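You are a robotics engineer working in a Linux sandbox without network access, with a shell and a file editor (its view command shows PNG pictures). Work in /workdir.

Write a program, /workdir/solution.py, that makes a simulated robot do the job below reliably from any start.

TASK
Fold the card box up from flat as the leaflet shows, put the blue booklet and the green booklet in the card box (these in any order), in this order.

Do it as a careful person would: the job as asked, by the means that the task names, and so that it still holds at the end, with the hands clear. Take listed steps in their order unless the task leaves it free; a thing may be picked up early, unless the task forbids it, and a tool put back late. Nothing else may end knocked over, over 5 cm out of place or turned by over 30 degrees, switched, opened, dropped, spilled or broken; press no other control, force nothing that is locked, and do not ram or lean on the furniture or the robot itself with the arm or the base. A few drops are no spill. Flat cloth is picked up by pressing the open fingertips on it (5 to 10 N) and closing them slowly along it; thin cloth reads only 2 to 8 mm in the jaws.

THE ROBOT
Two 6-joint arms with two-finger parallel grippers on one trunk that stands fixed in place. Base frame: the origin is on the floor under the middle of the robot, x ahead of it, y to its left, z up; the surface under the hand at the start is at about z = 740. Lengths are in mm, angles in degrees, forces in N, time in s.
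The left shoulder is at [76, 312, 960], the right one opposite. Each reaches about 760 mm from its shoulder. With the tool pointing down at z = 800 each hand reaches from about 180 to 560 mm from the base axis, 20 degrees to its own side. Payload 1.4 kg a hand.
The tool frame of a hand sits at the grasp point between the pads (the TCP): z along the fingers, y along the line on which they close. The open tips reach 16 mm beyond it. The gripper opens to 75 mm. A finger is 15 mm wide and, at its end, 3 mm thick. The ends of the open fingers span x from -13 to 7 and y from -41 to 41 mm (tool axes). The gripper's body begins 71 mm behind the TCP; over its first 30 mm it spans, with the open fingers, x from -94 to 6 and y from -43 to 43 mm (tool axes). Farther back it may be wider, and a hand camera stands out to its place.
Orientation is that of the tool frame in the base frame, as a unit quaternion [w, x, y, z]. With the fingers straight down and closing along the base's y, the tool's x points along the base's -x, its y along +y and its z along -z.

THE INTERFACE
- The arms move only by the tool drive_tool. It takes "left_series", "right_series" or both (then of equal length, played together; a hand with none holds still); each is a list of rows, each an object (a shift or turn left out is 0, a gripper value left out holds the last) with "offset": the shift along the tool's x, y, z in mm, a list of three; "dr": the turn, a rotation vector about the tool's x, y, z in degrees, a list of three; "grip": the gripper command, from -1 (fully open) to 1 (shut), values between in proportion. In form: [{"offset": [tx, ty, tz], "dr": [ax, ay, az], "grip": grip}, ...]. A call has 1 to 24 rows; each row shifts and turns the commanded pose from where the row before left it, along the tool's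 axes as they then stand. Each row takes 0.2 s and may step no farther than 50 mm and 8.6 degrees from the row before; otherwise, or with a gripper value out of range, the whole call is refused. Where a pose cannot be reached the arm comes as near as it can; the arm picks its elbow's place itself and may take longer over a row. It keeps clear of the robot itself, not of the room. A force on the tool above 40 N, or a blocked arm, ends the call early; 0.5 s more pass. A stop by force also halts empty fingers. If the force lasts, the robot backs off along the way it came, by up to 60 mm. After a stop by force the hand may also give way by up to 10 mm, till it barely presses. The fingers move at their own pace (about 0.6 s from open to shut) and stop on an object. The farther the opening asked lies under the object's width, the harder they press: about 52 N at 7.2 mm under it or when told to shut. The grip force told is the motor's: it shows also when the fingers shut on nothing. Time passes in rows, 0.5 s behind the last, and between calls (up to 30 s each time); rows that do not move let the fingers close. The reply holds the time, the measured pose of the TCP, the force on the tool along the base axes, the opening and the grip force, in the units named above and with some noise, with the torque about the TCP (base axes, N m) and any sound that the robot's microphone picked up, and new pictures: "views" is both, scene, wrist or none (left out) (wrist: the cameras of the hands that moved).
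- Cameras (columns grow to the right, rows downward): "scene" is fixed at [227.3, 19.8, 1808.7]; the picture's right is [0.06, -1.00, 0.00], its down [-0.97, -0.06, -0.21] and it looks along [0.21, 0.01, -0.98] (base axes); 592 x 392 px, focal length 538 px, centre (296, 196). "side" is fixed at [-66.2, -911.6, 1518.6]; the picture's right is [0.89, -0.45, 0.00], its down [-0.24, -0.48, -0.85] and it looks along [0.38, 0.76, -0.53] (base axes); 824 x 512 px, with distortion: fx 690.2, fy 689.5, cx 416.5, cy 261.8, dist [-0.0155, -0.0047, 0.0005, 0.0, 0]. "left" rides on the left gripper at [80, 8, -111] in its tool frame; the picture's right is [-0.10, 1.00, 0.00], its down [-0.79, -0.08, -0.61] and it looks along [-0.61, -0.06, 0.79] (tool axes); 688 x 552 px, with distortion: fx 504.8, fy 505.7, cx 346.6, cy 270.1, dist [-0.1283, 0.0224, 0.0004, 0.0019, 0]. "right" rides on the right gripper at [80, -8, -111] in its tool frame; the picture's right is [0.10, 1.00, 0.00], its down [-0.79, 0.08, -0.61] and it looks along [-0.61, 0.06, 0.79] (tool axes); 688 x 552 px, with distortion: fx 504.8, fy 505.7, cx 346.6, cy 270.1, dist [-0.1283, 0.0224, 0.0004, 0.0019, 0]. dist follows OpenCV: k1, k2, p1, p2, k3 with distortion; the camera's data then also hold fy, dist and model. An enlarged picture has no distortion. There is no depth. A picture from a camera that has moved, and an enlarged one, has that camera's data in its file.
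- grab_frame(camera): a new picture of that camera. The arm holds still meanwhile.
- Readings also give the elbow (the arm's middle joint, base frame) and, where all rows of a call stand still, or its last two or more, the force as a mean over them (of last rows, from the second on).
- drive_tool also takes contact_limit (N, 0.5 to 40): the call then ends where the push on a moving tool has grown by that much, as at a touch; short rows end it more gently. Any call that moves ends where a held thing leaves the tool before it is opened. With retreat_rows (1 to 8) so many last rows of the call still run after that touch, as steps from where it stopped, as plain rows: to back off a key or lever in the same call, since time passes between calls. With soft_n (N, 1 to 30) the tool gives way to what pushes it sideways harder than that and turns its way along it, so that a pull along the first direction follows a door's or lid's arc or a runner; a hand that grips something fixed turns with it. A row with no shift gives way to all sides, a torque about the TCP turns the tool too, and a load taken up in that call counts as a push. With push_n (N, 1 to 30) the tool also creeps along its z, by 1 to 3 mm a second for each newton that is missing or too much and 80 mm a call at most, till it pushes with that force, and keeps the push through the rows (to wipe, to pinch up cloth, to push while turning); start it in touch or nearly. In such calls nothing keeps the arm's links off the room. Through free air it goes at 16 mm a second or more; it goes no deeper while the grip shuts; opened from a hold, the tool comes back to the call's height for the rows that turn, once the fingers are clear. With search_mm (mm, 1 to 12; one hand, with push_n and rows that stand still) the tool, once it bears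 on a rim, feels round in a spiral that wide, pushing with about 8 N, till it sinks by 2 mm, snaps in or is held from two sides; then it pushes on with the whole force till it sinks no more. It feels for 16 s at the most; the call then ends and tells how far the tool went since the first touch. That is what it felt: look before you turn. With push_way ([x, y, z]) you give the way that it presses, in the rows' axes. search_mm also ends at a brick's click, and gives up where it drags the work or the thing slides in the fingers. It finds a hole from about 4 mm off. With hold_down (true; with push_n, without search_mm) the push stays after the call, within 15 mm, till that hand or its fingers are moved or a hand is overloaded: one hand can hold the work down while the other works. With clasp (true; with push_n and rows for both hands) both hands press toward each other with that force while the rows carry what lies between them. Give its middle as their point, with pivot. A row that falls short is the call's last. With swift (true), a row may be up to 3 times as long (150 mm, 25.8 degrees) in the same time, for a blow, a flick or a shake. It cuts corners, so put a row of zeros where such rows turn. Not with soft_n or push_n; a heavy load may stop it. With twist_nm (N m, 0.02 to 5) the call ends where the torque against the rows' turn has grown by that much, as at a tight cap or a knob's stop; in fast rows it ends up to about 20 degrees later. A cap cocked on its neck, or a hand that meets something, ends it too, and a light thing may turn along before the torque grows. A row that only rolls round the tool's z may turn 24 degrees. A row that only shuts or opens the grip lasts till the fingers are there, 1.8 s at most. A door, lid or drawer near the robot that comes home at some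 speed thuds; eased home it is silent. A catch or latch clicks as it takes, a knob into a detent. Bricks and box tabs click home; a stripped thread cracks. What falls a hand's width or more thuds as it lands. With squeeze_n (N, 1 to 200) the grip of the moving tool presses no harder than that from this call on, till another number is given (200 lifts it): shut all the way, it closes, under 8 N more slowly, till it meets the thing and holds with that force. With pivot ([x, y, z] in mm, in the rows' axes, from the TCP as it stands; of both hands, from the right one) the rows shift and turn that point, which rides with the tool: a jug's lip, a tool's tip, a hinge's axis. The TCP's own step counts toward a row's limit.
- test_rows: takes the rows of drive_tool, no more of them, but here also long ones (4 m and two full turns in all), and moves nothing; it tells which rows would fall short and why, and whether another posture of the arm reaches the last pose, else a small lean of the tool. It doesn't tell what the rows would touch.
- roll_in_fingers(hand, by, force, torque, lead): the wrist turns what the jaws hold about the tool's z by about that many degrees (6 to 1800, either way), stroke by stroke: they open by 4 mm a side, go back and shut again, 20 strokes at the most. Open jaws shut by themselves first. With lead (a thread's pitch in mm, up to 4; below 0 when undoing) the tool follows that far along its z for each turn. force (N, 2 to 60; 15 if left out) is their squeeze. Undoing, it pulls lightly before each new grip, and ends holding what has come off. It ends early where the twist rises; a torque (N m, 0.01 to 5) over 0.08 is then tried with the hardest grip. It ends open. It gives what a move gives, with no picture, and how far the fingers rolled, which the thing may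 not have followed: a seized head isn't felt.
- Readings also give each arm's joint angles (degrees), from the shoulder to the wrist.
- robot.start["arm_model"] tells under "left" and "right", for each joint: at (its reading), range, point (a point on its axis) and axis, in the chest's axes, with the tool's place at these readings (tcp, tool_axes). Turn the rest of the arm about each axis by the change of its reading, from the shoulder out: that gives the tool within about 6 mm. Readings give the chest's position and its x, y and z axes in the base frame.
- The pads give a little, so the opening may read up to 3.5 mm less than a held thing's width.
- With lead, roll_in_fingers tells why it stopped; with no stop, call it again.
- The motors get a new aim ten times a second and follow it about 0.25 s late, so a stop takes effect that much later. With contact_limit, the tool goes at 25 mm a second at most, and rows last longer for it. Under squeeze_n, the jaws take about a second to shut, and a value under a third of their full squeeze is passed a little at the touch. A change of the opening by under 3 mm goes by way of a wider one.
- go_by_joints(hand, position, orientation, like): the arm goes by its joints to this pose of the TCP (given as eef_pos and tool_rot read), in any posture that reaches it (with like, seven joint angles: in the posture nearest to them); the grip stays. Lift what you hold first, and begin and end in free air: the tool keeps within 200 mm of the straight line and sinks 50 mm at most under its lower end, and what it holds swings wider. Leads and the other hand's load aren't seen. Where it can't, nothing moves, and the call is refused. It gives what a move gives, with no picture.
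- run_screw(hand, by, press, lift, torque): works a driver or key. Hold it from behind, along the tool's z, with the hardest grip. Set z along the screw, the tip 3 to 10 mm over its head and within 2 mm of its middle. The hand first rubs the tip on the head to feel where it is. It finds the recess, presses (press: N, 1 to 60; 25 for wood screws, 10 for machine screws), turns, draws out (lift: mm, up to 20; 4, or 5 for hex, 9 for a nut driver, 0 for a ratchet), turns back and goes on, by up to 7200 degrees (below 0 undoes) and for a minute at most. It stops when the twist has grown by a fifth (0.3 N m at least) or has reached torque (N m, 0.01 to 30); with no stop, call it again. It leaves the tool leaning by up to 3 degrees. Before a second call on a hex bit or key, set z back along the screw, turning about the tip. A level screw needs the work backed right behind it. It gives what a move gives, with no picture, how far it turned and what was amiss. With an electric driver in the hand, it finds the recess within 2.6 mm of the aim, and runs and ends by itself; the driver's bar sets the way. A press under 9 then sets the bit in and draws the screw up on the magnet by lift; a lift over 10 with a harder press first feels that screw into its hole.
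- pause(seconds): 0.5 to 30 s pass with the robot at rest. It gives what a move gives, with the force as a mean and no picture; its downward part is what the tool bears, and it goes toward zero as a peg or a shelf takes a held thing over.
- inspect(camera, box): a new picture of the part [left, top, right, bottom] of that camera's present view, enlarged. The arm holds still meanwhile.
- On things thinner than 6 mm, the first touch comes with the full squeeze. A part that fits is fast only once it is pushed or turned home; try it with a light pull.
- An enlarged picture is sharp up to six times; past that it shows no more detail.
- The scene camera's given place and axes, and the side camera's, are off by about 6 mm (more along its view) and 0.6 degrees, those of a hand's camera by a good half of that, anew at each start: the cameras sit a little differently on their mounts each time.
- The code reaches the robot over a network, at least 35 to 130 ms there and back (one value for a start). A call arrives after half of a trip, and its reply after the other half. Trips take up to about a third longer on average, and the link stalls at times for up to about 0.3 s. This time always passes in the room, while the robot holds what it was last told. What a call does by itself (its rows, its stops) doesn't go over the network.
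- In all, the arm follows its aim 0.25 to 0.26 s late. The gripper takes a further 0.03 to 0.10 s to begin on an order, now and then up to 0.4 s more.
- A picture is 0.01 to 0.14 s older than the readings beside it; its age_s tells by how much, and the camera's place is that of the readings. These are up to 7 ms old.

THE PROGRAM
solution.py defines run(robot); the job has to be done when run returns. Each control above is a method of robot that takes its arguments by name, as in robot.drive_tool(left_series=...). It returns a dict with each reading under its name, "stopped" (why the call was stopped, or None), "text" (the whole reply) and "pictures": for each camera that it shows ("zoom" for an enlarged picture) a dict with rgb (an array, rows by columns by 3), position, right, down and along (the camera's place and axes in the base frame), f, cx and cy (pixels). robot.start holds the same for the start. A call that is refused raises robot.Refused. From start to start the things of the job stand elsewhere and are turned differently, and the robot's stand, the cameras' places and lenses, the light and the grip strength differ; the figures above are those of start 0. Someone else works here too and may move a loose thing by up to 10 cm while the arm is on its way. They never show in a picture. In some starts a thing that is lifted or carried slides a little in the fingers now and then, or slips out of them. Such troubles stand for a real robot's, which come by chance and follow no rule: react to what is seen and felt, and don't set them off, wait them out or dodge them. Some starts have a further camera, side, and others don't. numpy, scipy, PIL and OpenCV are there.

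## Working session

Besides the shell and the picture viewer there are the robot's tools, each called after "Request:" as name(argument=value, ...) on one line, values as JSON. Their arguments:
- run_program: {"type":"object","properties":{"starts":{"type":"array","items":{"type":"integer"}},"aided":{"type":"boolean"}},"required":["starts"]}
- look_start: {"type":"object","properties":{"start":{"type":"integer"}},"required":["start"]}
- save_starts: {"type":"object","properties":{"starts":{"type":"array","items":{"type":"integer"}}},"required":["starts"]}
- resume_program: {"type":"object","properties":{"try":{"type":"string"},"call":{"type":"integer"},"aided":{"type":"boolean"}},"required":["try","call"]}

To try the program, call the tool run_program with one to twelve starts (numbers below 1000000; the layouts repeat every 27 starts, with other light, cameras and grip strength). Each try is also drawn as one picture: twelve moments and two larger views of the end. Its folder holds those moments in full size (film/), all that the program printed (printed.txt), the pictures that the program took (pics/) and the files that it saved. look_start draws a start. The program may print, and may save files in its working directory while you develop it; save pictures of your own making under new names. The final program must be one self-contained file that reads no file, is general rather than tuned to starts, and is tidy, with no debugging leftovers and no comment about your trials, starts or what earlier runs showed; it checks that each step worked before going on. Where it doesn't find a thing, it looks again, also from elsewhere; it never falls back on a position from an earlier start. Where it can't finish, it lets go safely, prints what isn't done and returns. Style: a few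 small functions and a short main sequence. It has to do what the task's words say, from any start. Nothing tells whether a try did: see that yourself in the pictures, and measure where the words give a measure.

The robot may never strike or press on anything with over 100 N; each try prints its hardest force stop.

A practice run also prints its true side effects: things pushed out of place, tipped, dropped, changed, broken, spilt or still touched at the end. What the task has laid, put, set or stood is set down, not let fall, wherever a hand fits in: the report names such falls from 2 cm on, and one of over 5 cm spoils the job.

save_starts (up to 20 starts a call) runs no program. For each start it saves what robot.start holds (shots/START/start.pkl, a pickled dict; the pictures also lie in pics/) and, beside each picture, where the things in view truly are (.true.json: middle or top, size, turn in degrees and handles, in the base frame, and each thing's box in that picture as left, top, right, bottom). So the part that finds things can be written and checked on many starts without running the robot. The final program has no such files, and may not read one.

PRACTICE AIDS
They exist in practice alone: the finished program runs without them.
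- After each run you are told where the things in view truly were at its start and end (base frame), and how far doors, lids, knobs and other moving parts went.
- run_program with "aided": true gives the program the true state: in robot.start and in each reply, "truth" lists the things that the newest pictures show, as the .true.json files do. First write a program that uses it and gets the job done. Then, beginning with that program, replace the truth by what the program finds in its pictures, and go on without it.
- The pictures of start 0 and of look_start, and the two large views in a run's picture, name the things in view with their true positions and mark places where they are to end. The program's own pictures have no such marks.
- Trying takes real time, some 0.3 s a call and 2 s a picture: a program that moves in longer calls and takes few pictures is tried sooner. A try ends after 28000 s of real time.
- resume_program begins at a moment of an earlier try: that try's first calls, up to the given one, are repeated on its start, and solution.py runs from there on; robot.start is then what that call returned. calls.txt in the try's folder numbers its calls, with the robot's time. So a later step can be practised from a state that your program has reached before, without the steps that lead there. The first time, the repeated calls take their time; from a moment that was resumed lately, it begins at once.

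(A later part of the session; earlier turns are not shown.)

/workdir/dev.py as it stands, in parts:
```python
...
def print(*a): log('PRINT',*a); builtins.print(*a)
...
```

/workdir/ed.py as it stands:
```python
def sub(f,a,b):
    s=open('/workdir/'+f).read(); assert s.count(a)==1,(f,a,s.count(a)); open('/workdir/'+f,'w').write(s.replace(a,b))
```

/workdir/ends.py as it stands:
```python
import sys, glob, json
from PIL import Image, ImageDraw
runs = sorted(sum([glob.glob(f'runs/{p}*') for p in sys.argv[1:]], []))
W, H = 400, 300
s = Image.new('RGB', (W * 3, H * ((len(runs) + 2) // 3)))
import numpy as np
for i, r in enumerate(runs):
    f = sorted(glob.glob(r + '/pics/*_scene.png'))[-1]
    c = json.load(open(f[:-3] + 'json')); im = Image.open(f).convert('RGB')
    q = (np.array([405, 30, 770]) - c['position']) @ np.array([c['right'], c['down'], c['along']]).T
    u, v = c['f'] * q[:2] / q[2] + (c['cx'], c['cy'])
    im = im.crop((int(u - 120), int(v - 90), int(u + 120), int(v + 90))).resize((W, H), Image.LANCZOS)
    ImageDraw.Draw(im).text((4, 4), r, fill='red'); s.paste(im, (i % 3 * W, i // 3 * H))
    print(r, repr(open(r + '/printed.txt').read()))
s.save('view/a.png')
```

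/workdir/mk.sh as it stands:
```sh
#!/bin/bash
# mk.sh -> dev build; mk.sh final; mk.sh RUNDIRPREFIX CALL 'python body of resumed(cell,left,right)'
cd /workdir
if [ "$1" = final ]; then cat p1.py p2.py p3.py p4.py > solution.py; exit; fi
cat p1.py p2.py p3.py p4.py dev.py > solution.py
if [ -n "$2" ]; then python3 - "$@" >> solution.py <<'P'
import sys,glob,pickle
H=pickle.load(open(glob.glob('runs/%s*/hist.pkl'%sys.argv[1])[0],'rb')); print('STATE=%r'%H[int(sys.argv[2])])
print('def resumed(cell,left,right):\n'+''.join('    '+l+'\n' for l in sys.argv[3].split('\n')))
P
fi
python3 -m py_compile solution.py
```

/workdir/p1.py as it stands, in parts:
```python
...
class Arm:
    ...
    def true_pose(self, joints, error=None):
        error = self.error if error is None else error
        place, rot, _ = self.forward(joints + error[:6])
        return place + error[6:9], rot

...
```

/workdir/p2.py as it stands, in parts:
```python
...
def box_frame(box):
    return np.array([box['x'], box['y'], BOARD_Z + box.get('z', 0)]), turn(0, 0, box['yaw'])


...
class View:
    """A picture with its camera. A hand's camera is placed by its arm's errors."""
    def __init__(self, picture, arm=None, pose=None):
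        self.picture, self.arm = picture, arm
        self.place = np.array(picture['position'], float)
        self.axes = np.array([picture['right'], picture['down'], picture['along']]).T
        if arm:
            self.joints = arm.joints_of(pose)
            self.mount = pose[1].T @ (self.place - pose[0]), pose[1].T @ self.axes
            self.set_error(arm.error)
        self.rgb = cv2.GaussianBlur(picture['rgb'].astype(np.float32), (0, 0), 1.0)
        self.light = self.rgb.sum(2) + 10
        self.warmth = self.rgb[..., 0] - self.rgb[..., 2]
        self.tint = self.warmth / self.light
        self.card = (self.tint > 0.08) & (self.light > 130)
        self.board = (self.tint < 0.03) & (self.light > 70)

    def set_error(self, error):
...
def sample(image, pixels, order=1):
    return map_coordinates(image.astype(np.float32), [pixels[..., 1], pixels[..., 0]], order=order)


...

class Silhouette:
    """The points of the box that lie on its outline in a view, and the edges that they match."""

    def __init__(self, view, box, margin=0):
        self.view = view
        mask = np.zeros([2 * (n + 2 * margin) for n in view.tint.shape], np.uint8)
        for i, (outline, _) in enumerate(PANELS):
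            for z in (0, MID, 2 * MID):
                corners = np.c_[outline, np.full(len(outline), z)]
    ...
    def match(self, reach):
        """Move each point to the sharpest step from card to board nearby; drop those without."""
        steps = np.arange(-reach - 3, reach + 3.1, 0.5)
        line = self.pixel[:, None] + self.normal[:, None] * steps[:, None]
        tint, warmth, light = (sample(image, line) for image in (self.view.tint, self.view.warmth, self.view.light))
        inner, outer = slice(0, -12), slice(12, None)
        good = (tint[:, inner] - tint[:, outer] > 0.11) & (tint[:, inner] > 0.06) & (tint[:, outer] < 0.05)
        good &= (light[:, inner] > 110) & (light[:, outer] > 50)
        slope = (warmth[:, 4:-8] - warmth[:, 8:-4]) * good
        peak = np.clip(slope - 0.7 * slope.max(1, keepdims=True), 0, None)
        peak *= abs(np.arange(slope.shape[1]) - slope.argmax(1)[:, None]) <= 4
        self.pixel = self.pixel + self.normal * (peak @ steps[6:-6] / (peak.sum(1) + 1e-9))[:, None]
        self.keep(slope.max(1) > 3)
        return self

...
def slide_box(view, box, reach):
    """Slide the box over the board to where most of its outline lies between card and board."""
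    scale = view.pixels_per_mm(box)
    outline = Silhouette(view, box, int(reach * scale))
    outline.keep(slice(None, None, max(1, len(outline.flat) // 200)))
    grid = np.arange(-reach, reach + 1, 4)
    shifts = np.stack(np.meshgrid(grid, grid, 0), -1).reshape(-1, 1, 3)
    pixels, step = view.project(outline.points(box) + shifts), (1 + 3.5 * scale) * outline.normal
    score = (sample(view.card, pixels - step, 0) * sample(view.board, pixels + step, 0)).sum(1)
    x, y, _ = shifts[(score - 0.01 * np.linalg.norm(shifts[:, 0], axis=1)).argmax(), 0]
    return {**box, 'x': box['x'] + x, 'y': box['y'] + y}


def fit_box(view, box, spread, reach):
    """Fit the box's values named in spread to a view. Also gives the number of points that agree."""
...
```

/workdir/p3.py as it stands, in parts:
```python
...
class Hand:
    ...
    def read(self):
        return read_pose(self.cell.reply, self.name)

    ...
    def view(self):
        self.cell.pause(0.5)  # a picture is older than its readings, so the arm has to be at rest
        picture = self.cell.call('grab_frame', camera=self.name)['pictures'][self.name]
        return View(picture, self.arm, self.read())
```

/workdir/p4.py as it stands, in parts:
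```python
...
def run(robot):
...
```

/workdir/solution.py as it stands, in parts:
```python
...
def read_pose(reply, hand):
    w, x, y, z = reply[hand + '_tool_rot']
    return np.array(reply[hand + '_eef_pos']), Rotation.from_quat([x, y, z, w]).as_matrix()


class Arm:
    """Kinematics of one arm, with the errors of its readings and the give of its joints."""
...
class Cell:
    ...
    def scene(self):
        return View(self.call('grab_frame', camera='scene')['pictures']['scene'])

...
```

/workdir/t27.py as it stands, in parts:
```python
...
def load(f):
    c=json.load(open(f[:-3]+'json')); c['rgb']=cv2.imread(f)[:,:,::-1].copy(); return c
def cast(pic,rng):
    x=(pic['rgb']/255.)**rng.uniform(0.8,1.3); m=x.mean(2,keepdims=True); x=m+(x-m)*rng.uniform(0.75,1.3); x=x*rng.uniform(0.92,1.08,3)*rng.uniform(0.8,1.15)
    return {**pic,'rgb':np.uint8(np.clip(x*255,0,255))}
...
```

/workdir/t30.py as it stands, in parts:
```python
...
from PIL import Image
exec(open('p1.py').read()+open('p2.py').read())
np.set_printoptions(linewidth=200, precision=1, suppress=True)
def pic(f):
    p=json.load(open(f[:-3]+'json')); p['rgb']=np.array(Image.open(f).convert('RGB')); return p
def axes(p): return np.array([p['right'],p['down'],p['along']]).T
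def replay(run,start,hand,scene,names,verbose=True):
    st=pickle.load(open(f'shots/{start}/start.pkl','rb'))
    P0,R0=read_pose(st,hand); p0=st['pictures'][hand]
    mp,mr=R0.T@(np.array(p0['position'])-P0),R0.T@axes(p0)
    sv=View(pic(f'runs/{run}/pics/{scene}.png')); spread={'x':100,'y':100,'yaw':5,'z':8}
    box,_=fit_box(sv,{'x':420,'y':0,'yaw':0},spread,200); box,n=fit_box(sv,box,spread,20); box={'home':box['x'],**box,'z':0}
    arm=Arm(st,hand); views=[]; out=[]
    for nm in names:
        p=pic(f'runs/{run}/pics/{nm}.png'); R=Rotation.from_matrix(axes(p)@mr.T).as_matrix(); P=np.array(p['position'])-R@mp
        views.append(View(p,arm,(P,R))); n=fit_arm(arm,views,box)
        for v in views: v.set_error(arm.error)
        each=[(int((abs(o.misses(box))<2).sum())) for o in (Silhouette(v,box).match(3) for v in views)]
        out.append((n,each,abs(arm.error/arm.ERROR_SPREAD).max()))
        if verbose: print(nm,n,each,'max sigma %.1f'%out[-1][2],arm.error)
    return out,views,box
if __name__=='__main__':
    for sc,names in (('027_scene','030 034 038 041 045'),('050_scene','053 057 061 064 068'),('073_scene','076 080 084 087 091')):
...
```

```bash
cd /workdir && nproc && cat > t31.py <<'E'
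import os; os.environ['OMP_NUM_THREADS']='1'; os.environ['OPENBLAS_NUM_THREADS']='1'
import t30, glob, numpy as np, sys
from multiprocessing import Pool
old=t30.View.__init__
def new(s,*a):
    old(s,*a); s.tint=s.warmth/np.interp(s.light,(0,580,720),(0,580,330))
    s.card=(s.tint>0.08)&(s.light>130); s.board=(s.tint<0.03)&(s.light>70)
def job(run):
    start=int(run.split('start')[1]); f=[os.path.basename(x)[:-4] for x in sorted(glob.glob(f'runs/{run}/pics/*.png')) if '/000_' not in x]
    L=[]
    for i in range(min(len(f),26)-5):
        h=f[i+1].split('_')[1]
        if f[i].endswith('scene') and h!='scene' and all(x.endswith(h) for x in f[i+1:i+6]):
            o=[]
            for init in (old,new):
                t30.View.__init__=init
                r,v,b=t30.replay(run,start,h,f[i],f[i+1:i+6],False); o.append((min(x[0] for x in r),v[0].arm.error.copy(),v))
            q=o[1][2][-1].joints; arm=o[1][2][0].arm
            d=np.linalg.norm(arm.true_pose(q,o[0][1])[0]-arm.true_pose(q,o[1][1])[0])
            L.append('%s %d>%d d%.1f'%(h[0],o[0][0],o[1][0],d))
            if len(L)==(4 if start==8146 else 3 if start==12 else 2): break
    return run+'  '+' | '.join(L)
runs=[os.path.basename(r) for p in ('110','109','101','108','099_start8119','088_start8114','068_start12') for r in sorted(glob.glob(f'runs/{p}*'))]
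with Pool() as p:
    for l in p.imap(job,runs): print(l,flush=True)
E
timeout 560 python3 t31.py
```

```text
2
110_start8135  r 65>65 d0.0 | l 76>70 d0.1
110_start8139  r 59>59 d0.0 | l 79>79 d0.0
110_start8141  r 81>81 d0.0 | l 87>87 d0.0
110_start8146  r 120>120 d0.0 | l 36>120 d1.6 | l 19>120 d1.7 | l 69>122 d0.3
110_start8150  r 71>71 d0.0 | l 102>102 d0.0
110_start8153  r 109>109 d0.0 | l 146>146 d0.0
109_start8101  r 115>115 d0.0 | l 122>122 d0.0
109_start8102  r 90>89 d0.0 | l 78>78 d0.0
109_start8107  r 77>77 d0.0 | l 76>76 d0.0
109_start8127  r 133>133 d0.0 | l 123>123 d0.0
109_start8144  r 77>77 d0.0 | l 82>82 d0.0
109_start8152  r 78>78 d0.0 | l 62>62 d0.0
101_start8121  r 66>66 d0.0 | l 89>89 d0.0
101_start8122  r 73>73 d0.0 | l 90>90 d0.0
101_start8123  r 74>74 d0.0 | l 94>94 d0.0
101_start8124  r 121>121 d0.0 | l 133>133 d0.0
101_start8125  r 82>82 d0.0 | l 60>60 d0.0
101_start8126  r 137>137 d0.0 | l 146>146 d0.0
108_start12  r 60>60 d0.0 | l 90>90 d0.0
108_start17  r 78>78 d0.0 | l 80>80 d0.0
108_start7  r 72>72 d0.0 | l 80>80 d0.0
108_start8125  r 82>82 d0.0 | l 64>65 d0.0
099_start8119  r 123>123 d0.0 | l 128>127 d0.1
088_start8114  r 84>84 d0.0 | l 79>79 d0.0
068_start12  r 63>63 d0.0 | l 86>86 d0.0
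```

```bash
cd /workdir && python3 - <<'E'
from ed import sub
sub('p2.py', "        self.tint = self.warmth / self.light\n", "        self.tint = self.warmth / np.interp(self.light, (0, 580, 720), (0, 580, 330))  # glare washes colours out\n")
E
cat > t32.py <<'E'
import os; os.environ['OMP_NUM_THREADS']='1'; os.environ['OPENBLAS_NUM_THREADS']='1'
import t30, glob, numpy as np
from t30 import *
from multiprocessing import Pool
def stats(v,box):
    s=Silhouette(v,box); h,w=v.tint.shape; ok=(s.pixel>6).all(1)&(s.pixel<[w-6,h-6]).all(1); a=(s.pixel-3*s.normal)[ok]; b=(s.pixel+3*s.normal)[ok]
    k=sample(v.warmth,a)-sample(v.warmth,b)>15
    return [np.median(sample(i,p[k])) for i,p in ((v.tint,a),(v.tint,b),(v.light,a),(v.light,b))]
def job(run):
    start=int(run.split('start')[1]); f=[os.path.basename(x)[:-4] for x in sorted(glob.glob(f'runs/{run}/pics/*.png')) if '/000_' not in x]
    L=[]
    for i in (0,6):
        h=f[i+1].split('_')[1]
        if f[i].endswith('scene') and all(x.endswith(h) for x in f[i+1:i+6]):
            r,v,b=replay(run,start,h,f[i],f[i+1:i+6],False); S=np.array([stats(x,b) for x in v])
            if not L: L.append('scene %.2f/%.2f L%d/%d'%tuple(stats(View(pic(f'runs/{run}/pics/{f[0]}.png')),b)))
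            L.append('%s card>=%.2f board<=%.2f gap>=%.2f L %d..%d'%(h[0],S[:,0].min(),S[:,1].max(),(S[:,0]-S[:,1]).min(),S[:,3].min(),S[:,2].max()))
    return run[9:]+' '+' | '.join(L)
runs=[os.path.basename(r) for p in ('110','109','101','099_start8119','088_start8114') for r in sorted(glob.glob(f'runs/{p}*'))]
with Pool() as p:
    for l in p.imap(job,runs): print(l,flush=True)
E
timeout 560 python3 t32.py
```

```text
8135 scene 0.15/-0.07 L608/537 | r card>=0.17 board<=-0.03 gap>=0.20 L 153..623 | l card>=0.13 board<=-0.08 gap>=0.23 L 126..688
8139 scene 0.19/-0.02 L560/466 | r card>=0.18 board<=-0.01 gap>=0.20 L 183..530 | l card>=0.13 board<=-0.07 gap>=0.21 L 143..599
8141 scene 0.14/-0.06 L492/426 | r card>=0.12 board<=-0.10 gap>=0.22 L 116..548 | l card>=0.11 board<=-0.10 gap>=0.22 L 82..500
8146 scene 0.17/-0.02 L575/512 | r card>=0.20 board<=0.03 gap>=0.18 L 426..600 | l card>=0.14 board<=-0.03 gap>=0.21 L 565..724
8150 scene 0.15/-0.05 L540/471 | r card>=0.17 board<=-0.02 gap>=0.20 L 298..632 | l card>=0.15 board<=-0.04 gap>=0.20 L 254..586
8153 scene 0.15/-0.07 L490/417 | r card>=0.11 board<=-0.06 gap>=0.18 L 221..527 | l card>=0.14 board<=-0.07 gap>=0.22 L 390..570
8101 scene 0.15/-0.07 L499/430 | r card>=0.19 board<=-0.01 gap>=0.21 L 397..596 | l card>=0.16 board<=-0.05 gap>=0.21 L 389..583
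8102 scene 0.16/-0.06 L478/399 | r card>=0.12 board<=-0.09 gap>=0.22 L 245..609 | l card>=0.18 board<=-0.03 gap>=0.22 L 93..589
8107 scene 0.13/-0.09 L511/433 | r card>=0.14 board<=-0.08 gap>=0.23 L 346..508 | l card>=0.14 board<=-0.08 gap>=0.22 L 117..467
8127 scene 0.16/-0.05 L536/461 | r card>=0.15 board<=-0.03 gap>=0.20 L 285..546 | l card>=0.13 board<=-0.07 gap>=0.21 L 340..579
8144 scene 0.16/-0.06 L576/492 | r card>=0.16 board<=-0.05 gap>=0.21 L 230..608 | l card>=0.15 board<=-0.06 gap>=0.21 L 157..649
8152 scene 0.17/-0.06 L424/360 | r card>=0.16 board<=-0.05 gap>=0.21 L 364..511 | l card>=0.17 board<=-0.03 gap>=0.22 L 136..505
8121 scene 0.18/-0.05 L600/509 | r card>=0.18 board<=-0.01 gap>=0.20 L 225..601 | l card>=0.14 board<=-0.07 gap>=0.21 L 134..582
8122 scene 0.15/-0.07 L565/479 | r card>=0.13 board<=-0.07 gap>=0.21 L 280..512 | l card>=0.14 board<=-0.08 gap>=0.23 L 245..627
8123 scene 0.16/-0.06 L536/455 | r card>=0.16 board<=-0.05 gap>=0.22 L 259..546 | l card>=0.14 board<=-0.05 gap>=0.21 L 106..542
8124 scene 0.18/-0.04 L460/389 | r card>=0.15 board<=-0.06 gap>=0.21 L 342..590 | l card>=0.13 board<=-0.02 gap>=0.17 L 331..585
8125 scene 0.16/-0.05 L511/444 | r card>=0.15 board<=-0.05 gap>=0.21 L 403..612 | l card>=0.15 board<=-0.08 gap>=0.24 L 173..649
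8126 scene 0.13/-0.09 L591/501 | r card>=0.11 board<=-0.10 gap>=0.22 L 388..581 | l card>=0.10 board<=-0.12 gap>=0.22 L 420..621
8119 scene 0.14/-0.07 L554/480 | r card>=0.11 board<=-0.09 gap>=0.20 L 420..557 | l card>=0.08 board<=-0.13 gap>=0.21 L 480..627
8114 scene 0.16/-0.09 L660/592 | r card>=0.11 board<=-0.07 gap>=0.19 L 189..579 | l card>=0.13 board<=-0.08 gap>=0.22 L 139..673
```

```bash
cd /workdir && cp p2.py old/p2_glare.py && python3 - <<'E'
from ed import sub
sub('p2.py', """        self.card = (self.tint > 0.08) & (self.light > 130)
        self.board = (self.tint < 0.03) & (self.light > 70)
""", "")
sub('p2.py', """        good = (tint[:, inner] - tint[:, outer] > 0.11) & (tint[:, inner] > 0.06) & (tint[:, outer] < 0.05)
        good &= (light[:, inner] > 110) & (light[:, outer] > 50)
""", """        good = card_beside_board(tint[:, inner], tint[:, outer], (light[:, inner] > 110) & (light[:, outer] > 50))
""")
sub('p2.py', """    score = (sample(view.card, pixels - step, 0) * sample(view.board, pixels + step, 0)).sum(1)
""", """    lit = (sample(view.light, pixels - step, 0) > 130) & (sample(view.light, pixels + step, 0) > 70)
    score = card_beside_board(sample(view.tint, pixels - step, 0), sample(view.tint, pixels + step, 0), lit).sum(1)
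""")
sub('p2.py', """class Silhouette:""", '''def card_beside_board(inner, outer, lit):
    """Which pairs of tints show the warm card beside the blue board, whatever the picture's colour cast."""
    step = lit & (inner - outer > 0.11)
    between = np.clip(np.median((inner + outer)[step]) / 2, -0.03, 0.13) if step.any() else 0
    return step & (inner > between) & (outer < between)


class Silhouette:''')
E
cat > t33.py <<'E'
import os; os.environ['OMP_NUM_THREADS']='1'; os.environ['OPENBLAS_NUM_THREADS']='1'
import glob, numpy as np, sys, types
from multiprocessing import Pool
def build(p2):
    m=types.ModuleType('m'); src=open('t30.py').read().replace("open('p2.py')",f"open('{p2}')").split("if __name__")[0]; exec(src,m.__dict__); return m
M=[build('old/p2_glare.py'),build('p2.py')]; PIC=M[0].pic
def job(a):
    run,i,casts=a
    start=int(run.split('start')[1]); f=[os.path.basename(x)[:-4] for x in sorted(glob.glob(f'runs/{run}/pics/*.png')) if '/000_' not in x]
    h=f[i+1].split('_')[1]; L=[]; ref=None
    for c in casts:
        def pic(n):
            p=PIC(n); p['rgb']=np.clip(p['rgb']*np.array([1+1.5*c,1,1-1.5*c]),0,255).astype(np.uint8); return p
        o=[]
        for m in M:
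            m.pic=pic
            try:
                r,v,b=m.replay(run,start,h,f[i],f[i+1:i+6],False); arm=v[0].arm
                org,ax=m.box_frame(b); p=ax.T@(arm.true_pose(v[-1].joints)[0]-org); ref=p if ref is None else ref
                o.append('%d(%.1f)'%(min(x[0] for x in r),np.linalg.norm(p-ref)))
            except Exception as e: o.append('X')
        L.append('%+.2f: '%c+'>'.join(o))
    return run[9:]+' '+h[0]+' '+' | '.join(L)
if __name__=='__main__':
    J=[('099_start8119',6,(0,-.02,-.04,-.06)),('110_start8146',0,(0,.02,.04,.06)),('110_start8146',6,(0,.04,-.06)),('110_start8141',6,(0,-.03,-.06)),('110_start8139',0,(0,.04,.08)),('109_start8152',6,(0,.05,.09)),('101_start8125',6,(0,-.05,-.09))]
    with Pool() as p:
        for l in p.imap(job,J): print(l,flush=True)
E
timeout 570 python3 t33.py
```

```text
8119 l +0.00: 127(0.0)>128(0.1) | -0.02: 112(0.4)>129(0.1) | -0.04: 2(0.9)>130(0.4) | -0.06: 1(1.9)>128(0.5)
8146 r +0.00: 120(0.0)>121(0.4) | +0.02: 120(0.3)>121(0.4) | +0.04: 5(2.5)>122(0.3) | +0.06: 0(8.1)>122(0.4)
8146 l +0.00: 120(0.0)>120(0.1) | +0.04: 120(0.4)>121(0.4) | -0.06: 0(2.3)>118(0.3)
8141 l +0.00: 87(0.0)>91(0.0) | -0.03: 96(0.1)>92(0.1) | -0.06: 95(0.5)>92(0.2)
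8139 r +0.00: 59(0.0)>60(0.1) | +0.04: 59(0.0)>61(0.1) | +0.08: 3(16.3)>59(0.1)
8152 l +0.00: 62(0.0)>61(0.1) | +0.05: 60(0.1)>61(0.1) | +0.09: 65(1.1)>60(0.1)
8125 l +0.00: 60(0.0)>60(0.0) | -0.05: 62(0.0)>61(0.1) | -0.09: 0(111.4)>61(0.2)
```

```bash
cd /workdir && md5sum solution.py && diff old/v79/p2.py p2.py; cat > t34.py <<'E'
import os; os.environ['OMP_NUM_THREADS']='1'; os.environ['OPENBLAS_NUM_THREADS']='1'
import glob, numpy as np, sys, types, pickle, re
from multiprocessing import Pool
def build(p2):
    m=types.ModuleType('m'); src=open('t30.py').read().replace("open('p2.py')",f"open('{p2}')").split("if __name__")[0]; exec(src,m.__dict__); return m
M=[build('old/v79/p2.py'),build('p2.py')]
def job(run):
    start=int(run.split('start')[1]); st=pickle.load(open(f'shots/{start}/start.pkl','rb')); H=pickle.load(open(f'runs/{run}/hist.pkl','rb'))
    f=[x for x in sorted(glob.glob(f'runs/{run}/pics/*.png')) if '/000_' not in x]
    calls=[int(l.split()[0]) for l in open(f'runs/{run}/calls.txt') if 'grab_frame' in l]
    fits={int(l.split()[0]) for l in open(f'runs/{run}/log.txt') if ' FIT ' in l}
    assert len(f)==len(calls); L=[]
    for name,c in zip(f,calls):
        if c not in fits or c<42 or c not in H: continue
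        _,s,hs,arms,_=pickle.loads(H[c]); box=s['box']; cam=name[:-4].split('_')[-1]
        if cam!='scene' and 'front' not in box and c>52: continue
        for dx,dy,reach in ((6,-7,24),(-40,50,104 if cam!='scene' else 200)):
            o=[]
            for m in M:
                p=m.pic(name)
                if cam=='scene': v=m.View(p); spread={'x':100,'y':100,'yaw':5,'z':8}
                else:
                    arm=m.Arm.__new__(m.Arm); arm.__dict__.update(arms[cam=='right']); P0,R0=m.read_pose(st,cam); p0=st['pictures'][cam]
                    mp,mr=R0.T@(np.array(p0['position'])-P0),R0.T@m.axes(p0); R=m.Rotation.from_matrix(m.axes(p)@mr.T).as_matrix()
                    v=m.View(p,arm,(np.array(p['position'])-R@mp,R)); spread={'x':15,'y':15,'yaw':6,**({'front':12,'back':12} if 'front' in box else {})}
                b,n=m.fit_box(v,{**box,'x':box['x']+dx,'y':box['y']+dy},spread,reach)
                o.append((n,np.hypot(b['x']-box['x'],b['y']-box['y']),abs(b.get('back',0)-box.get('back',0))))
            L.append((cam[0],c,reach,*o[0],*o[1]))
    A=np.array([l[3:] for l in L])
    bad=[l for l in L if l[7]>l[4]+1.5 or l[8]>l[5]+2.5 or l[6]<0.9*l[3]]; better=[l for l in L if l[4]>l[7]+1.5]
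    return '%s fits %d  min n %d>%d  mean n %.0f>%.0f  mean d %.2f>%.2f better %d worse %s'%(run,len(L),A[:,0].min(),A[:,3].min(),A[:,0].mean(),A[:,3].mean(),A[:,1].mean(),A[:,4].mean(),len(better),[tuple(round(float(x),1) if not isinstance(x,str) else x for x in l) for l in bad])
if __name__=='__main__':
    with Pool() as p:
        for l in p.imap(job,[os.path.basename(r) for q in sys.argv[1:] for r in sorted(glob.glob(f'runs/{q}*'))]): print(l,flush=True)
E
timeout 570 python3 t34.py 108 068 067
```

```text
23ffabf527c8a8f8388098a18b5d295f  solution.py
80,82c80
<         self.tint = self.warmth / self.light
<         self.card = (self.tint > 0.08) & (self.light > 130)
<         self.board = (self.tint < 0.03) & (self.light > 70)
---
>         self.tint = self.warmth / np.interp(self.light, (0, 580, 720), (0, 580, 330))  # glare washes colours out
119a118,124
> def card_beside_board(inner, outer, lit):
>     """Which pairs of tints show the warm card beside the blue board, whatever the picture's colour cast."""
>     step = lit & (inner - outer > 0.11)
>     between = np.clip(np.median((inner + outer)[step]) / 2, -0.03, 0.13) if step.any() else 0
>     return step & (inner > between) & (outer < between)
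> 
> 
159,160c164
<         good = (tint[:, inner] - tint[:, outer] > 0.11) & (tint[:, inner] > 0.06) & (tint[:, outer] < 0.05)
<         good &= (light[:, inner] > 110) & (light[:, outer] > 50)
---
>         good = card_beside_board(tint[:, inner], tint[:, outer], (light[:, inner] > 110) & (light[:, outer] > 50))
180c184,185
<     score = (sample(view.card, pixels - step, 0) * sample(view.board, pixels + step, 0)).sum(1)
---
>     lit = (sample(view.light, pixels - step, 0) > 130) & (sample(view.light, pixels + step, 0) > 70)
>     score = card_beside_board(sample(view.tint, pixels - step, 0), sample(view.tint, pixels + step, 0), lit).sum(1)
108_start12 fits 26  min n 115>116  mean n 243>244  mean d 0.79>0.78 better 0 worse []
108_start17 fits 26  min n 86>89  mean n 229>229  mean d 0.24>0.24 better 0 worse []
108_start7 fits 30  min n 81>80  mean n 205>205  mean d 0.59>0.54 better 0 worse [('r', 165.0, 104.0, 100.0, 2.1, 2.4, 81.0, 1.3, 0.0)]
108_start8125 fits 26  min n 92>93  mean n 200>201  mean d 0.41>0.38 better 0 worse []
068_start10 fits 26  min n 105>104  mean n 244>246  mean d 0.27>0.24 better 0 worse []
068_start11 fits 26  min n 117>111  mean n 210>209  mean d 0.25>0.27 better 0 worse []
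068_start12 fits 28  min n 114>116  mean n 220>221  mean d 0.68>0.66 better 0 worse []
068_start14 fits 26  min n 107>108  mean n 225>226  mean d 0.76>0.78 better 0 worse []
068_start9 fits 26  min n 99>101  mean n 212>211  mean d 0.32>0.35 better 0 worse []
067_start0 fits 26  min n 95>93  mean n 193>193  mean d 0.39>0.39 better 0 worse []
067_start3 fits 26  min n 102>103  mean n 200>198  mean d 0.41>0.52 better 0 worse []
067_start4 fits 26  min n 112>114  mean n 230>231  mean d 0.18>0.19 better 0 worse []
067_start8 fits 30  min n 92>95  mean n 233>234  mean d 0.49>0.50 better 0 worse []
```

```bash
cd /workdir && cat > t35.py <<'E'
from t34 import *
import json
def job(d):
    st=pickle.load(open(d+'/start.pkl','rb')); o=[]
    for m in M:
        v=m.View(st['pictures']['scene']); spread={'x':100,'y':100,'yaw':5,'z':8}; fits=[]
        for yaw in (0,-12,12):
            if all(n<230 for _,n in fits):
                b,_=m.fit_box(v,{'x':420,'y':0,'yaw':yaw},spread,200); fits.append(m.fit_box(v,b,spread,20))
        b,n=max(fits,key=lambda f:f[1]); o.append((n,b['x'],b['y']))
    return d,o
with Pool() as p: R=p.map(job,sorted(glob.glob('shots/*')))
A=np.array([np.ravel(o) for _,o in R]); print(len(R),'min n',A[:,0].min(),A[:,3].min(),'mean',A[:,0].mean().round(),A[:,3].mean().round())
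print([(d,np.round(o).tolist()) for d,o in R if np.hypot(o[0][1]-o[1][1],o[0][2]-o[1][2])>1 or o[1][0]<0.93*o[0][0]])
E
timeout 280 python3 t35.py; sed -e 's/for dx,dy,reach in .*/for dx,dy,reach in ((-70,-60,24),(-60,90,24),(40,-100,24)):/' -e 's/^    return .%s fits.*/    return "%s false n: max %d>%d mean %.0f>%.0f over50(hand) %d>%d"%(run,A[:,0].max(),A[:,3].max(),A[:,0].mean(),A[:,3].mean(),sum(l[0]!="s" and l[3]>=50 and l[4]>10 for l in L),sum(l[0]!="s" and l[6]>=50 and l[7]>10 for l in L))/' t34.py > t36.py; timeout 280 python3 t36.py 108
```

```text
60 min n 312.0 313.0 mean 428.0 429.0
[]
108_start12 false n: max 156>157 mean 35>35 over50(hand) 0>0
108_start17 false n: max 131>129 mean 22>24 over50(hand) 0>0
108_start7 false n: max 199>200 mean 30>31 over50(hand) 0>0
108_start8125 false n: max 61>98 mean 12>14 over50(hand) 0>0
```

```bash
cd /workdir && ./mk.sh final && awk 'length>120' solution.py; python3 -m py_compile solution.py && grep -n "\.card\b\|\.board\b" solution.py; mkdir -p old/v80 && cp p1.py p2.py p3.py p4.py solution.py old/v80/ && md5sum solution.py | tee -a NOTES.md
```

```text
f86686c7ce03242bb3961e8ffb3004c8  solution.py
```

Request:
run_program(starts=[8146,8130,8131,8132,8133,8136])

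```text
start 8146: the program ran to its end; ended at 425 s after 293 calls; force stops 0; side effects: none; picture: runs/113_start8146/film.png
truly, at the start (base frame, mm): card box middle [512.0, 23.0, 753.0], turned -90.0 degrees; blue booklet middle [438.0, 331.0, 763.0], turned -152.0 degrees; card box inside top [516.0, 23.0, 755.0], turned -90.0 degrees; green booklet middle [561.0, -334.0, 759.0], turned -96.0 degrees; card box left front ear middle [428.0, 140.0, 753.0], turned to 0.0 degrees (shut 90.0, open 0.0); card box front wall middle [426.0, 23.0, 753.0], turned to -0.0 degrees (shut 90.0, open 0.0); card box left outer wall middle [512.0, 140.0, 753.0], turned to 0.0 degrees (shut 90.0, open 0.0); card box right front ear middle [428.0, -94.0, 753.0], turned to 0.0 degrees (shut 90.0, open 0.0); card box left wall top middle [512.0, 168.0, 753.0], turned to 0.0 degrees (shut 90.0, open 0.0); blue work board middle [502.0, 23.0, 746.0], turned -90.0 degrees; card box left inner wall middle [512.0, 195.0, 753.0], turned to 0.0 degrees (shut 90.0, open 0.0); card box right outer wall middle [512.0, -95.0, 753.0], turned to 0.0 degrees (shut 90.0, open 0.0); card box right wall top middle [512.0, -122.0, 753.0], turned to 0.0 degrees (shut 90.0, open 0.0); card box left back ear middle [596.0, 140.0, 753.0], turned to 0.0 degrees (shut 90.0, open 0.0); card box back wall middle [598.0, 23.0, 753.0], turned to -0.0 degrees (shut 90.0, open 0.0); card box right inner wall middle [512.0, -149.0, 753.0], turned to 0.0 degrees (shut 90.0, open 0.0)
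truly, at the end (base frame, mm): card box middle [443.0, 27.0, 753.0], turned -89.0 degrees; blue booklet middle [444.0, 65.0, 766.0], turned -89.0 degrees; card box inside top [447.0, 28.0, 755.0], turned -89.0 degrees; green booklet middle [448.0, -8.0, 766.0], turned -89.0 degrees; card box left front ear middle [407.0, 117.0, 777.0], turned to 89.5 degrees (shut 90.0, open 0.0); card box left wall top middle [442.0, 118.0, 802.0], turned to 80.5 degrees (shut 90.0, open 0.0); card box left outer wall middle [442.0, 121.0, 778.0], turned to 89.5 degrees (shut 90.0, open 0.0); card box left inner wall middle [442.0, 114.0, 779.0], turned to 98.5 degrees (shut 90.0, open 0.0)
truly, parts that move: card box left front ear turns from 90 (shut) to 0 (open) degrees: 0 at the start, 0 to 158.8 on the way, 89.5 at the end; card box front wall turns from 90 (shut) to 0 (open) degrees: -0 at the start, -0 to 93.2 on the way, 88.9 at the end; card box left outer wall turns from 90 (shut) to 0 (open) degrees: 0 at the start, 0 to 90.6 on the way, 89.5 at the end; card box right front ear turns from 90 (shut) to 0 (open) degrees: 0 at the start, 0 to 156.6 on the way, 89.5 at the end; card box left wall top turns from 90 (shut) to 0 (open) degrees: 0 at the start, 0 to 99.3 on the way, 80.5 at the end; card box left inner wall turns from 90 (shut) to 0 (open) degrees: 0 at the start, 0 to 105.1 on the way, 98.5 at the end; card box right outer wall turns from 90 (shut) to 0 (open) degrees: 0 at the start, 0 to 90.6 on the way, 89.4 at the end; card box right wall top turns from 90 (shut) to 0 (open) degrees: 0 at the start, 0 to 100 on the way, 82.9 at the end

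start 8130: the program ran to its end; ended at 389 s after 260 calls; force stops 0; side effects: none; picture: runs/113_start8130/film.png
truly, at the start (base frame, mm): card box middle [458.0, 95.0, 753.0], turned -90.0 degrees; blue booklet middle [422.0, 366.0, 763.0], turned -167.0 degrees; card box inside top [462.0, 95.0, 755.0], turned -90.0 degrees; green booklet middle [433.0, -245.0, 763.0], turned -86.0 degrees; card box left front ear middle [373.0, 211.0, 753.0], turned to 0.0 degrees (shut 90.0, open 0.0); card box front wall middle [372.0, 94.0, 753.0], turned to -0.0 degrees (shut 90.0, open 0.0); card box left outer wall middle [457.0, 212.0, 753.0], turned to 0.0 degrees (shut 90.0, open 0.0); card box left wall top middle [457.0, 239.0, 753.0], turned to -0.0 degrees (shut 90.0, open 0.0); card box left inner wall middle [457.0, 266.0, 753.0], turned to -0.0 degrees (shut 90.0, open 0.0); blue work board middle [448.0, 95.0, 746.0], turned -90.0 degrees; card box right front ear middle [374.0, -23.0, 753.0], turned to 0.0 degrees (shut 90.0, open 0.0); card box left back ear middle [542.0, 212.0, 753.0], turned to 0.0 degrees (shut 90.0, open 0.0); card box back wall middle [544.0, 95.0, 753.0], turned to -0.0 degrees (shut 90.0, open 0.0); card box right wall top middle [459.0, -50.0, 753.0], turned to -0.0 degrees (shut 90.0, open 0.0); card box right inner wall middle [459.0, -77.0, 753.0], turned to -0.0 degrees (shut 90.0, open 0.0); card box right outer wall middle [459.0, -23.0, 753.0], turned to 0.0 degrees (shut 90.0, open 0.0)
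truly, at the end (base frame, mm): card box middle [393.0, 101.0, 753.0], turned -89.0 degrees; blue booklet middle [396.0, 141.0, 766.0], turned -89.0 degrees; card box inside top [397.0, 101.0, 755.0], turned -89.0 degrees; green booklet middle [394.0, 65.0, 766.0], turned -90.0 degrees; card box left wall top middle [392.0, 191.0, 802.0], turned to 80.6 degrees (shut 90.0, open 0.0); card box left front ear middle [357.0, 191.0, 777.0], turned to 89.5 degrees (shut 90.0, open 0.0); card box left outer wall middle [392.0, 194.0, 778.0], turned to 89.5 degrees (shut 90.0, open 0.0); card box left inner wall middle [392.0, 187.0, 779.0], turned to 98.4 degrees (shut 90.0, open 0.0); card box left back ear middle [428.0, 192.0, 778.0], turned to 89.5 degrees (shut 90.0, open 0.0); blue paste cloth middle [632.0, -570.0, 767.0], its own corners [[693.0, -570.0, 755.0], [652.0, -646.0, 746.0], [701.0, -604.0, 746.0], [592.0, -479.0, 741.0]], 20% lying open; card box front wall middle [331.0, 100.0, 778.0], turned to 89.2 degrees (shut 90.0, open 0.0)
truly, parts that move: card box left front ear turns from 90 (shut) to 0 (open) degrees: 0 at the start, 0 to 157.5 on the way, 89.5 at the end; card box front wall turns from 90 (shut) to 0 (open) degrees: -0 at the start, -0 to 95.9 on the way, 89.2 at the end; card box left outer wall turns from 90 (shut) to 0 (open) degrees: 0 at the start, 0 to 90.6 on the way, 89.5 at the end; card box left wall top turns from 90 (shut) to 0 (open) degrees: -0 at the start, -0 to 99.2 on the way, 80.6 at the end; card box left inner wall turns from 90 (shut) to 0 (open) degrees: -0 at the start, -0 to 110.1 on the way, 98.4 at the end; card box right front ear turns from 90 (shut) to 0 (open) degrees: 0 at the start, 0 to 159.1 on the way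, 89.5 at the end; card box left back ear turns from 90 (shut) to 0 (open) degrees: 0 at the start, -30.1 to 157.2 on the way, 89.5 at the end; card box back wall turns from 90 (shut) to 0 (open) degrees: -0 at the start, -0.1 to 149.4 on the way, 86.1 at the end

start 8131: the program ran to its end; ended at 409 s after 253 calls; force stops 0; side effects: none; picture: runs/113_start8131/film.png
truly, at the start (base frame, mm): card box middle [457.0, 6.0, 753.0], turned -90.0 degrees; blue booklet middle [452.0, 341.0, 763.0], turned 35.0 degrees; card box inside top [461.0, 6.0, 755.0], turned -90.0 degrees; green booklet middle [369.0, -271.0, 763.0], turned -13.0 degrees; card box left front ear middle [373.0, 123.0, 753.0], turned to 0.0 degrees (shut 90.0, open 0.0); card box front wall middle [371.0, 6.0, 753.0], turned to 0.0 degrees (shut 90.0, open 0.0); card box left outer wall middle [457.0, 124.0, 753.0], turned to 0.0 degrees (shut 90.0, open 0.0); card box left wall top middle [457.0, 151.0, 753.0], turned to 0.0 degrees (shut 90.0, open 0.0); card box left inner wall middle [457.0, 178.0, 753.0], turned to 0.0 degrees (shut 90.0, open 0.0); blue work board middle [447.0, 6.0, 746.0], turned -90.0 degrees; card box left back ear middle [541.0, 123.0, 753.0], turned to 0.0 degrees (shut 90.0, open 0.0); card box right front ear middle [373.0, -111.0, 753.0], turned to 0.0 degrees (shut 90.0, open 0.0); card box back wall middle [543.0, 6.0, 753.0], turned to 0.0 degrees (shut 90.0, open 0.0); card box right outer wall middle [457.0, -111.0, 753.0], turned to 0.0 degrees (shut 90.0, open 0.0); card box right wall top middle [457.0, -139.0, 753.0], turned to 0.0 degrees (shut 90.0, open 0.0); card box right inner wall middle [457.0, -166.0, 753.0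], turned to 0.0 degrees (shut 90.0, open 0.0)
truly, at the end (base frame, mm): card box middle [388.0, 4.0, 753.0], turned -89.0 degrees; blue booklet middle [393.0, 42.0, 766.0], turned 91.0 degrees; card box inside top [392.0, 4.0, 755.0], turned -89.0 degrees; green booklet middle [395.0, -32.0, 766.0], turned -89.0 degrees; card box right wall top middle [390.0, -86.0, 802.0], turned to 79.9 degrees (shut 90.0, open 0.0); blue paste cloth middle [632.0, -620.0, 767.0], its own corners [[694.0, -620.0, 755.0], [652.0, -696.0, 746.0], [701.0, -654.0, 746.0], [592.0, -529.0, 741.0]], 20% lying open; card box right front ear middle [355.0, -87.0, 776.0], turned to 89.5 degrees (shut 90.0, open 0.0); card box right outer wall middle [390.0, -90.0, 778.0], turned to 89.5 degrees (shut 90.0, open 0.0); card box right inner wall middle [390.0, -83.0, 779.0], turned to 99.1 degrees (shut 90.0, open 0.0); card box left wall top middle [386.0, 94.0, 802.0], turned to 80.5 degrees (shut 90.0, open 0.0); card box left front ear middle [351.0, 93.0, 776.0], turned to 89.5 degrees (shut 90.0, open 0.0)
truly, parts that move: card box left front ear turns from 90 (shut) to 0 (open) degrees: 0 at the start, 0 to 159.3 on the way, 89.5 at the end; card box front wall turns from 90 (shut) to 0 (open) degrees: 0 at the start, 0 to 93.9 on the way, 89.6 at the end; card box left outer wall turns from 90 (shut) to 0 (open) degrees: 0 at the start, 0 to 90.6 on the way, 89.5 at the end; card box left wall top turns from 90 (shut) to 0 (open) degrees: 0 at the start, 0 to 99 on the way, 80.5 at the end; card box left inner wall turns from 90 (shut) to 0 (open) degrees: 0 at the start, 0 to 109.8 on the way, 98.6 at the end; card box left back ear turns from 90 (shut) to 0 (open) degrees: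 0 at the start, -33.4 to 158.3 on the way, 89.5 at the end; card box right front ear turns from 90 (shut) to 0 (open) degrees: 0 at the start, 0 to 156 on the way, 89.5 at the end; card box back wall turns from 90 (shut) to 0 (open) degrees: 0 at the start, 0 to 150.3 on the way, 88.8 at the end

start 8132: the program ran to its end; ended at 405 s after 263 calls; force stops 0; side effects: none; picture: runs/113_start8132/film.png
truly, at the start (base frame, mm): card box middle [512.0, 23.0, 753.0], turned -90.0 degrees; blue booklet middle [590.0, 303.0, 763.0], turned -4.0 degrees; card box inside top [516.0, 23.0, 755.0], turned -90.0 degrees; green booklet middle [467.0, -241.0, 763.0], turned -26.0 degrees; card box right front ear middle [428.0, -94.0, 753.0], turned to 0.0 degrees (shut 90.0, open 0.0); card box front wall middle [426.0, 23.0, 753.0], turned to 0.0 degrees (shut 90.0, open 0.0); card box right outer wall middle [512.0, -95.0, 753.0], turned to 0.0 degrees (shut 90.0, open 0.0); card box right wall top middle [512.0, -122.0, 753.0], turned to 0.0 degrees (shut 90.0, open 0.0); card box right inner wall middle [512.0, -149.0, 753.0], turned to 0.0 degrees (shut 90.0, open 0.0); blue work board middle [502.0, 23.0, 746.0], turned -90.0 degrees; card box left front ear middle [428.0, 140.0, 753.0], turned to 0.0 degrees (shut 90.0, open 0.0); card box left outer wall middle [512.0, 140.0, 753.0], turned to 0.0 degrees (shut 90.0, open 0.0); card box right back ear middle [596.0, -94.0, 753.0], turned to 0.0 degrees (shut 90.0, open 0.0); card box left wall top middle [512.0, 168.0, 753.0], turned to 0.0 degrees (shut 90.0, open 0.0); card box back wall middle [598.0, 23.0, 753.0], turned to 0.0 degrees (shut 90.0, open 0.0); card box left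 inner wall middle [512.0, 195.0, 753.0], turned to 0.0 degrees (shut 90.0, open 0.0)
truly, at the end (base frame, mm): card box middle [444.0, 23.0, 753.0], turned -90.0 degrees; blue booklet middle [442.0, 62.0, 766.0], turned -90.0 degrees; card box inside top [448.0, 23.0, 755.0], turned -90.0 degrees; green booklet middle [449.0, -14.0, 766.0], turned -89.0 degrees; card box left front ear middle [409.0, 113.0, 776.0], turned to 89.5 degrees (shut 90.0, open 0.0); card box left wall top middle [444.0, 113.0, 802.0], turned to 80.6 degrees (shut 90.0, open 0.0); card box left outer wall middle [444.0, 116.0, 778.0], turned to 89.5 degrees (shut 90.0, open 0.0); card box left inner wall middle [444.0, 109.0, 779.0], turned to 98.4 degrees (shut 90.0, open 0.0)
truly, parts that move: card box right front ear turns from 90 (shut) to 0 (open) degrees: 0 at the start, 0 to 157.4 on the way, 89.5 at the end; card box front wall turns from 90 (shut) to 0 (open) degrees: 0 at the start, 0 to 92.7 on the way, 89.6 at the end; card box right outer wall turns from 90 (shut) to 0 (open) degrees: 0 at the start, 0 to 90.6 on the way, 89.5 at the end; card box right wall top turns from 90 (shut) to 0 (open) degrees: 0 at the start, 0 to 99.6 on the way, 80.1 at the end; card box right inner wall turns from 90 (shut) to 0 (open) degrees: 0 at the start, 0 to 110.5 on the way, 98.9 at the end; card box left front ear turns from 90 (shut) to 0 (open) degrees: 0 at the start, 0 to 156.1 on the way, 89.5 at the end; card box left outer wall turns from 90 (shut) to 0 (open) degrees: 0 at the start, 0 to 90.6 on the way, 89.5 at the end; card box right back ear turns from 90 (shut) to 0 (open) degrees: 0 at the start, -21.8 to 158.2 on the way, 89.5 at the end

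start 8133: the program ran to its end; ended at 410 s after 258 calls; force stops 0; side effects: none; picture: runs/113_start8133/film.png
truly, at the start (base frame, mm): card box middle [406.0, 104.0, 753.0], turned -90.0 degrees; blue booklet middle [382.0, 463.0, 760.0], turned 69.0 degrees; card box inside top [410.0, 104.0, 755.0], turned -90.0 degrees; green booklet middle [434.0, -214.0, 763.0], turned 42.0 degrees; card box right front ear middle [321.0, -13.0, 753.0], turned to 0.0 degrees (shut 90.0, open 0.0); card box right wall top middle [406.0, -41.0, 753.0], turned to 0.0 degrees (shut 90.0, open 0.0); card box right inner wall middle [406.0, -68.0, 753.0], turned to 0.0 degrees (shut 90.0, open 0.0); card box right outer wall middle [406.0, -13.0, 753.0], turned to 0.0 degrees (shut 90.0, open 0.0); card box front wall middle [320.0, 104.0, 753.0], turned to 0.0 degrees (shut 90.0, open 0.0); card box left front ear middle [321.0, 221.0, 753.0], turned to 0.0 degrees (shut 90.0, open 0.0); blue work board middle [396.0, 104.0, 746.0], turned -90.0 degrees; card box left outer wall middle [405.0, 222.0, 753.0], turned to 0.0 degrees (shut 90.0, open 0.0); card box left wall top middle [405.0, 249.0, 753.0], turned to 0.0 degrees (shut 90.0, open 0.0); card box right back ear middle [490.0, -13.0, 753.0], turned to 0.0 degrees (shut 90.0, open 0.0); card box left inner wall middle [405.0, 276.0, 753.0], turned to 0.0 degrees (shut 90.0, open 0.0); card box back wall middle [491.0, 104.0, 753.0], turned to -0.0 degrees (shut 90.0, open 0.0)
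truly, at the end (base frame, mm): card box middle [408.0, 108.0, 753.0], turned -88.0 degrees; blue booklet middle [410.0, 145.0, 766.0], turned 91.0 degrees; card box inside top [412.0, 108.0, 755.0], turned -88.0 degrees; green booklet middle [407.0, 72.0, 766.0], turned 92.0 degrees; card box left wall top middle [404.0, 198.0, 802.0], turned to 80.5 degrees (shut 90.0, open 0.0); card box left front ear middle [370.0, 196.0, 777.0], turned to 89.5 degrees (shut 90.0, open 0.0); card box left outer wall middle [404.0, 201.0, 778.0], turned to 89.5 degrees (shut 90.0, open 0.0); card box left inner wall middle [404.0, 194.0, 779.0], turned to 98.6 degrees (shut 90.0, open 0.0); blue paste cloth middle [582.0, -570.0, 767.0], its own corners [[643.0, -570.0, 755.0], [602.0, -646.0, 746.0], [651.0, -604.0, 746.0], [542.0, -479.0, 741.0]], 20% lying open; card box left back ear middle [440.0, 199.0, 777.0], turned to 89.5 degrees (shut 90.0, open 0.0); card box front wall middle [346.0, 105.0, 778.0], turned to 89.4 degrees (shut 90.0, open 0.0)
truly, parts that move: card box right front ear turns from 90 (shut) to 0 (open) degrees: 0 at the start, 0 to 155.4 on the way, 89.5 at the end; card box right wall top turns from 90 (shut) to 0 (open) degrees: 0 at the start, 0 to 99.3 on the way, 80.8 at the end; card box right inner wall turns from 90 (shut) to 0 (open) degrees: 0 at the start, 0 to 109.2 on the way, 98.2 at the end; card box right outer wall turns from 90 (shut) to 0 (open) degrees: 0 at the start, 0 to 90.6 on the way, 89.5 at the end; card box front wall turns from 90 (shut) to 0 (open) degrees: 0 at the start, 0 to 94.8 on the way, 89.4 at the end; card box left front ear turns from 90 (shut) to 0 (open) degrees: 0 at the start, 0 to 158.7 on the way, 89.5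 at the end; card box left outer wall turns from 90 (shut) to 0 (open) degrees: 0 at the start, 0 to 90.6 on the way, 89.5 at the end; card box left wall top turns from 90 (shut) to 0 (open) degrees: 0 at the start, 0 to 99.4 on the way, 80.5 at the end

start 8136: the program ran to its end; ended at 388 s after 255 calls; force stops 0; side effects: none; picture: runs/113_start8136/film.png
truly, at the start (base frame, mm): card box middle [421.0, 20.0, 753.0], turned -90.0 degrees; blue booklet middle [419.0, 356.0, 763.0], turned 74.0 degrees; card box inside top [425.0, 20.0, 755.0], turned -90.0 degrees; green booklet middle [367.0, -311.0, 763.0], turned 91.0 degrees; card box left front ear middle [336.0, 136.0, 753.0], turned to 0.0 degrees (shut 90.0, open 0.0); card box right front ear middle [336.0, -97.0, 753.0], turned to 0.0 degrees (shut 90.0, open 0.0); card box left outer wall middle [420.0, 137.0, 753.0], turned to 0.0 degrees (shut 90.0, open 0.0); card box left wall top middle [420.0, 165.0, 753.0], turned to 0.0 degrees (shut 90.0, open 0.0); card box left inner wall middle [420.0, 191.0, 753.0], turned to 0.0 degrees (shut 90.0, open 0.0); card box front wall middle [335.0, 20.0, 753.0], turned to 0.0 degrees (shut 90.0, open 0.0); card box right wall top middle [421.0, -125.0, 753.0], turned to 0.0 degrees (shut 90.0, open 0.0); card box right outer wall middle [421.0, -98.0, 753.0], turned to 0.0 degrees (shut 90.0, open 0.0); card box right inner wall middle [421.0, -152.0, 753.0], turned to 0.0 degrees (shut 90.0, open 0.0); blue work board middle [411.0, 20.0, 746.0], turned -90.0 degrees; card box left back ear middle [505.0, 137.0, 753.0], turned to 0.0 degrees (shut 90.0, open 0.0); card box right back ear middle [505.0, -97.0, 753.0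], turned to 0.0 degrees (shut 90.0, open 0.0)
truly, at the end (base frame, mm): card box middle [391.0, 7.0, 753.0], turned -89.0 degrees; blue booklet middle [387.0, 43.0, 766.0], turned 92.0 degrees; card box inside top [395.0, 7.0, 755.0], turned -89.0 degrees; green booklet middle [388.0, -31.0, 766.0], turned 91.0 degrees; blue paste cloth middle [582.0, -620.0, 767.0], its own corners [[643.0, -620.0, 755.0], [602.0, -696.0, 746.0], [651.0, -654.0, 746.0], [542.0, -529.0, 741.0]], 20% lying open; card box left wall top middle [389.0, 98.0, 802.0], turned to 80.0 degrees (shut 90.0, open 0.0); card box left front ear middle [354.0, 97.0, 776.0], turned to 89.5 degrees (shut 90.0, open 0.0); card box left outer wall middle [389.0, 101.0, 778.0], turned to 89.5 degrees (shut 90.0, open 0.0); card box left inner wall middle [389.0, 94.0, 779.0], turned to 99.0 degrees (shut 90.0, open 0.0)
truly, parts that move: card box left front ear turns from 90 (shut) to 0 (open) degrees: 0 at the start, 0 to 158 on the way, 89.5 at the end; card box right front ear turns from 90 (shut) to 0 (open) degrees: 0 at the start, 0 to 156.3 on the way, 89.5 at the end; card box left outer wall turns from 90 (shut) to 0 (open) degrees: 0 at the start, 0 to 90.6 on the way, 89.5 at the end; card box left wall top turns from 90 (shut) to 0 (open) degrees: 0 at the start, 0 to 99.7 on the way, 80 at the end; card box left inner wall turns from 90 (shut) to 0 (open) degrees: 0 at the start, 0 to 111.3 on the way, 99 at the end; card box front wall turns from 90 (shut) to 0 (open) degrees: 0 at the start, 0 to 94.6 on the way, 89.6 at the end; card box right wall top turns from 90 (shut) to 0 (open) degrees: 0 at the start, 0 to 99.8 on the way, 80.2 at the end; card box right outer wall turns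 from 90 (shut) to 0 (open) degrees: 0 at the start, 0 to 90.6 on the way, 89.5 at the end
```

```bash
cd /workdir && python3 ends.py 111
```

```text
Traceback (most recent call last):
AttributeError: '_idat' object has no attribute 'fileno'

During handling of the above exception, another exception occurred:

Traceback (most recent call last):
  File "/workdir/ends.py", line 15, in <module>
    s.save('view/a.png')
    ~~~~~~^^^^^^^^^^^^^^
ValueError: cannot write empty image
```

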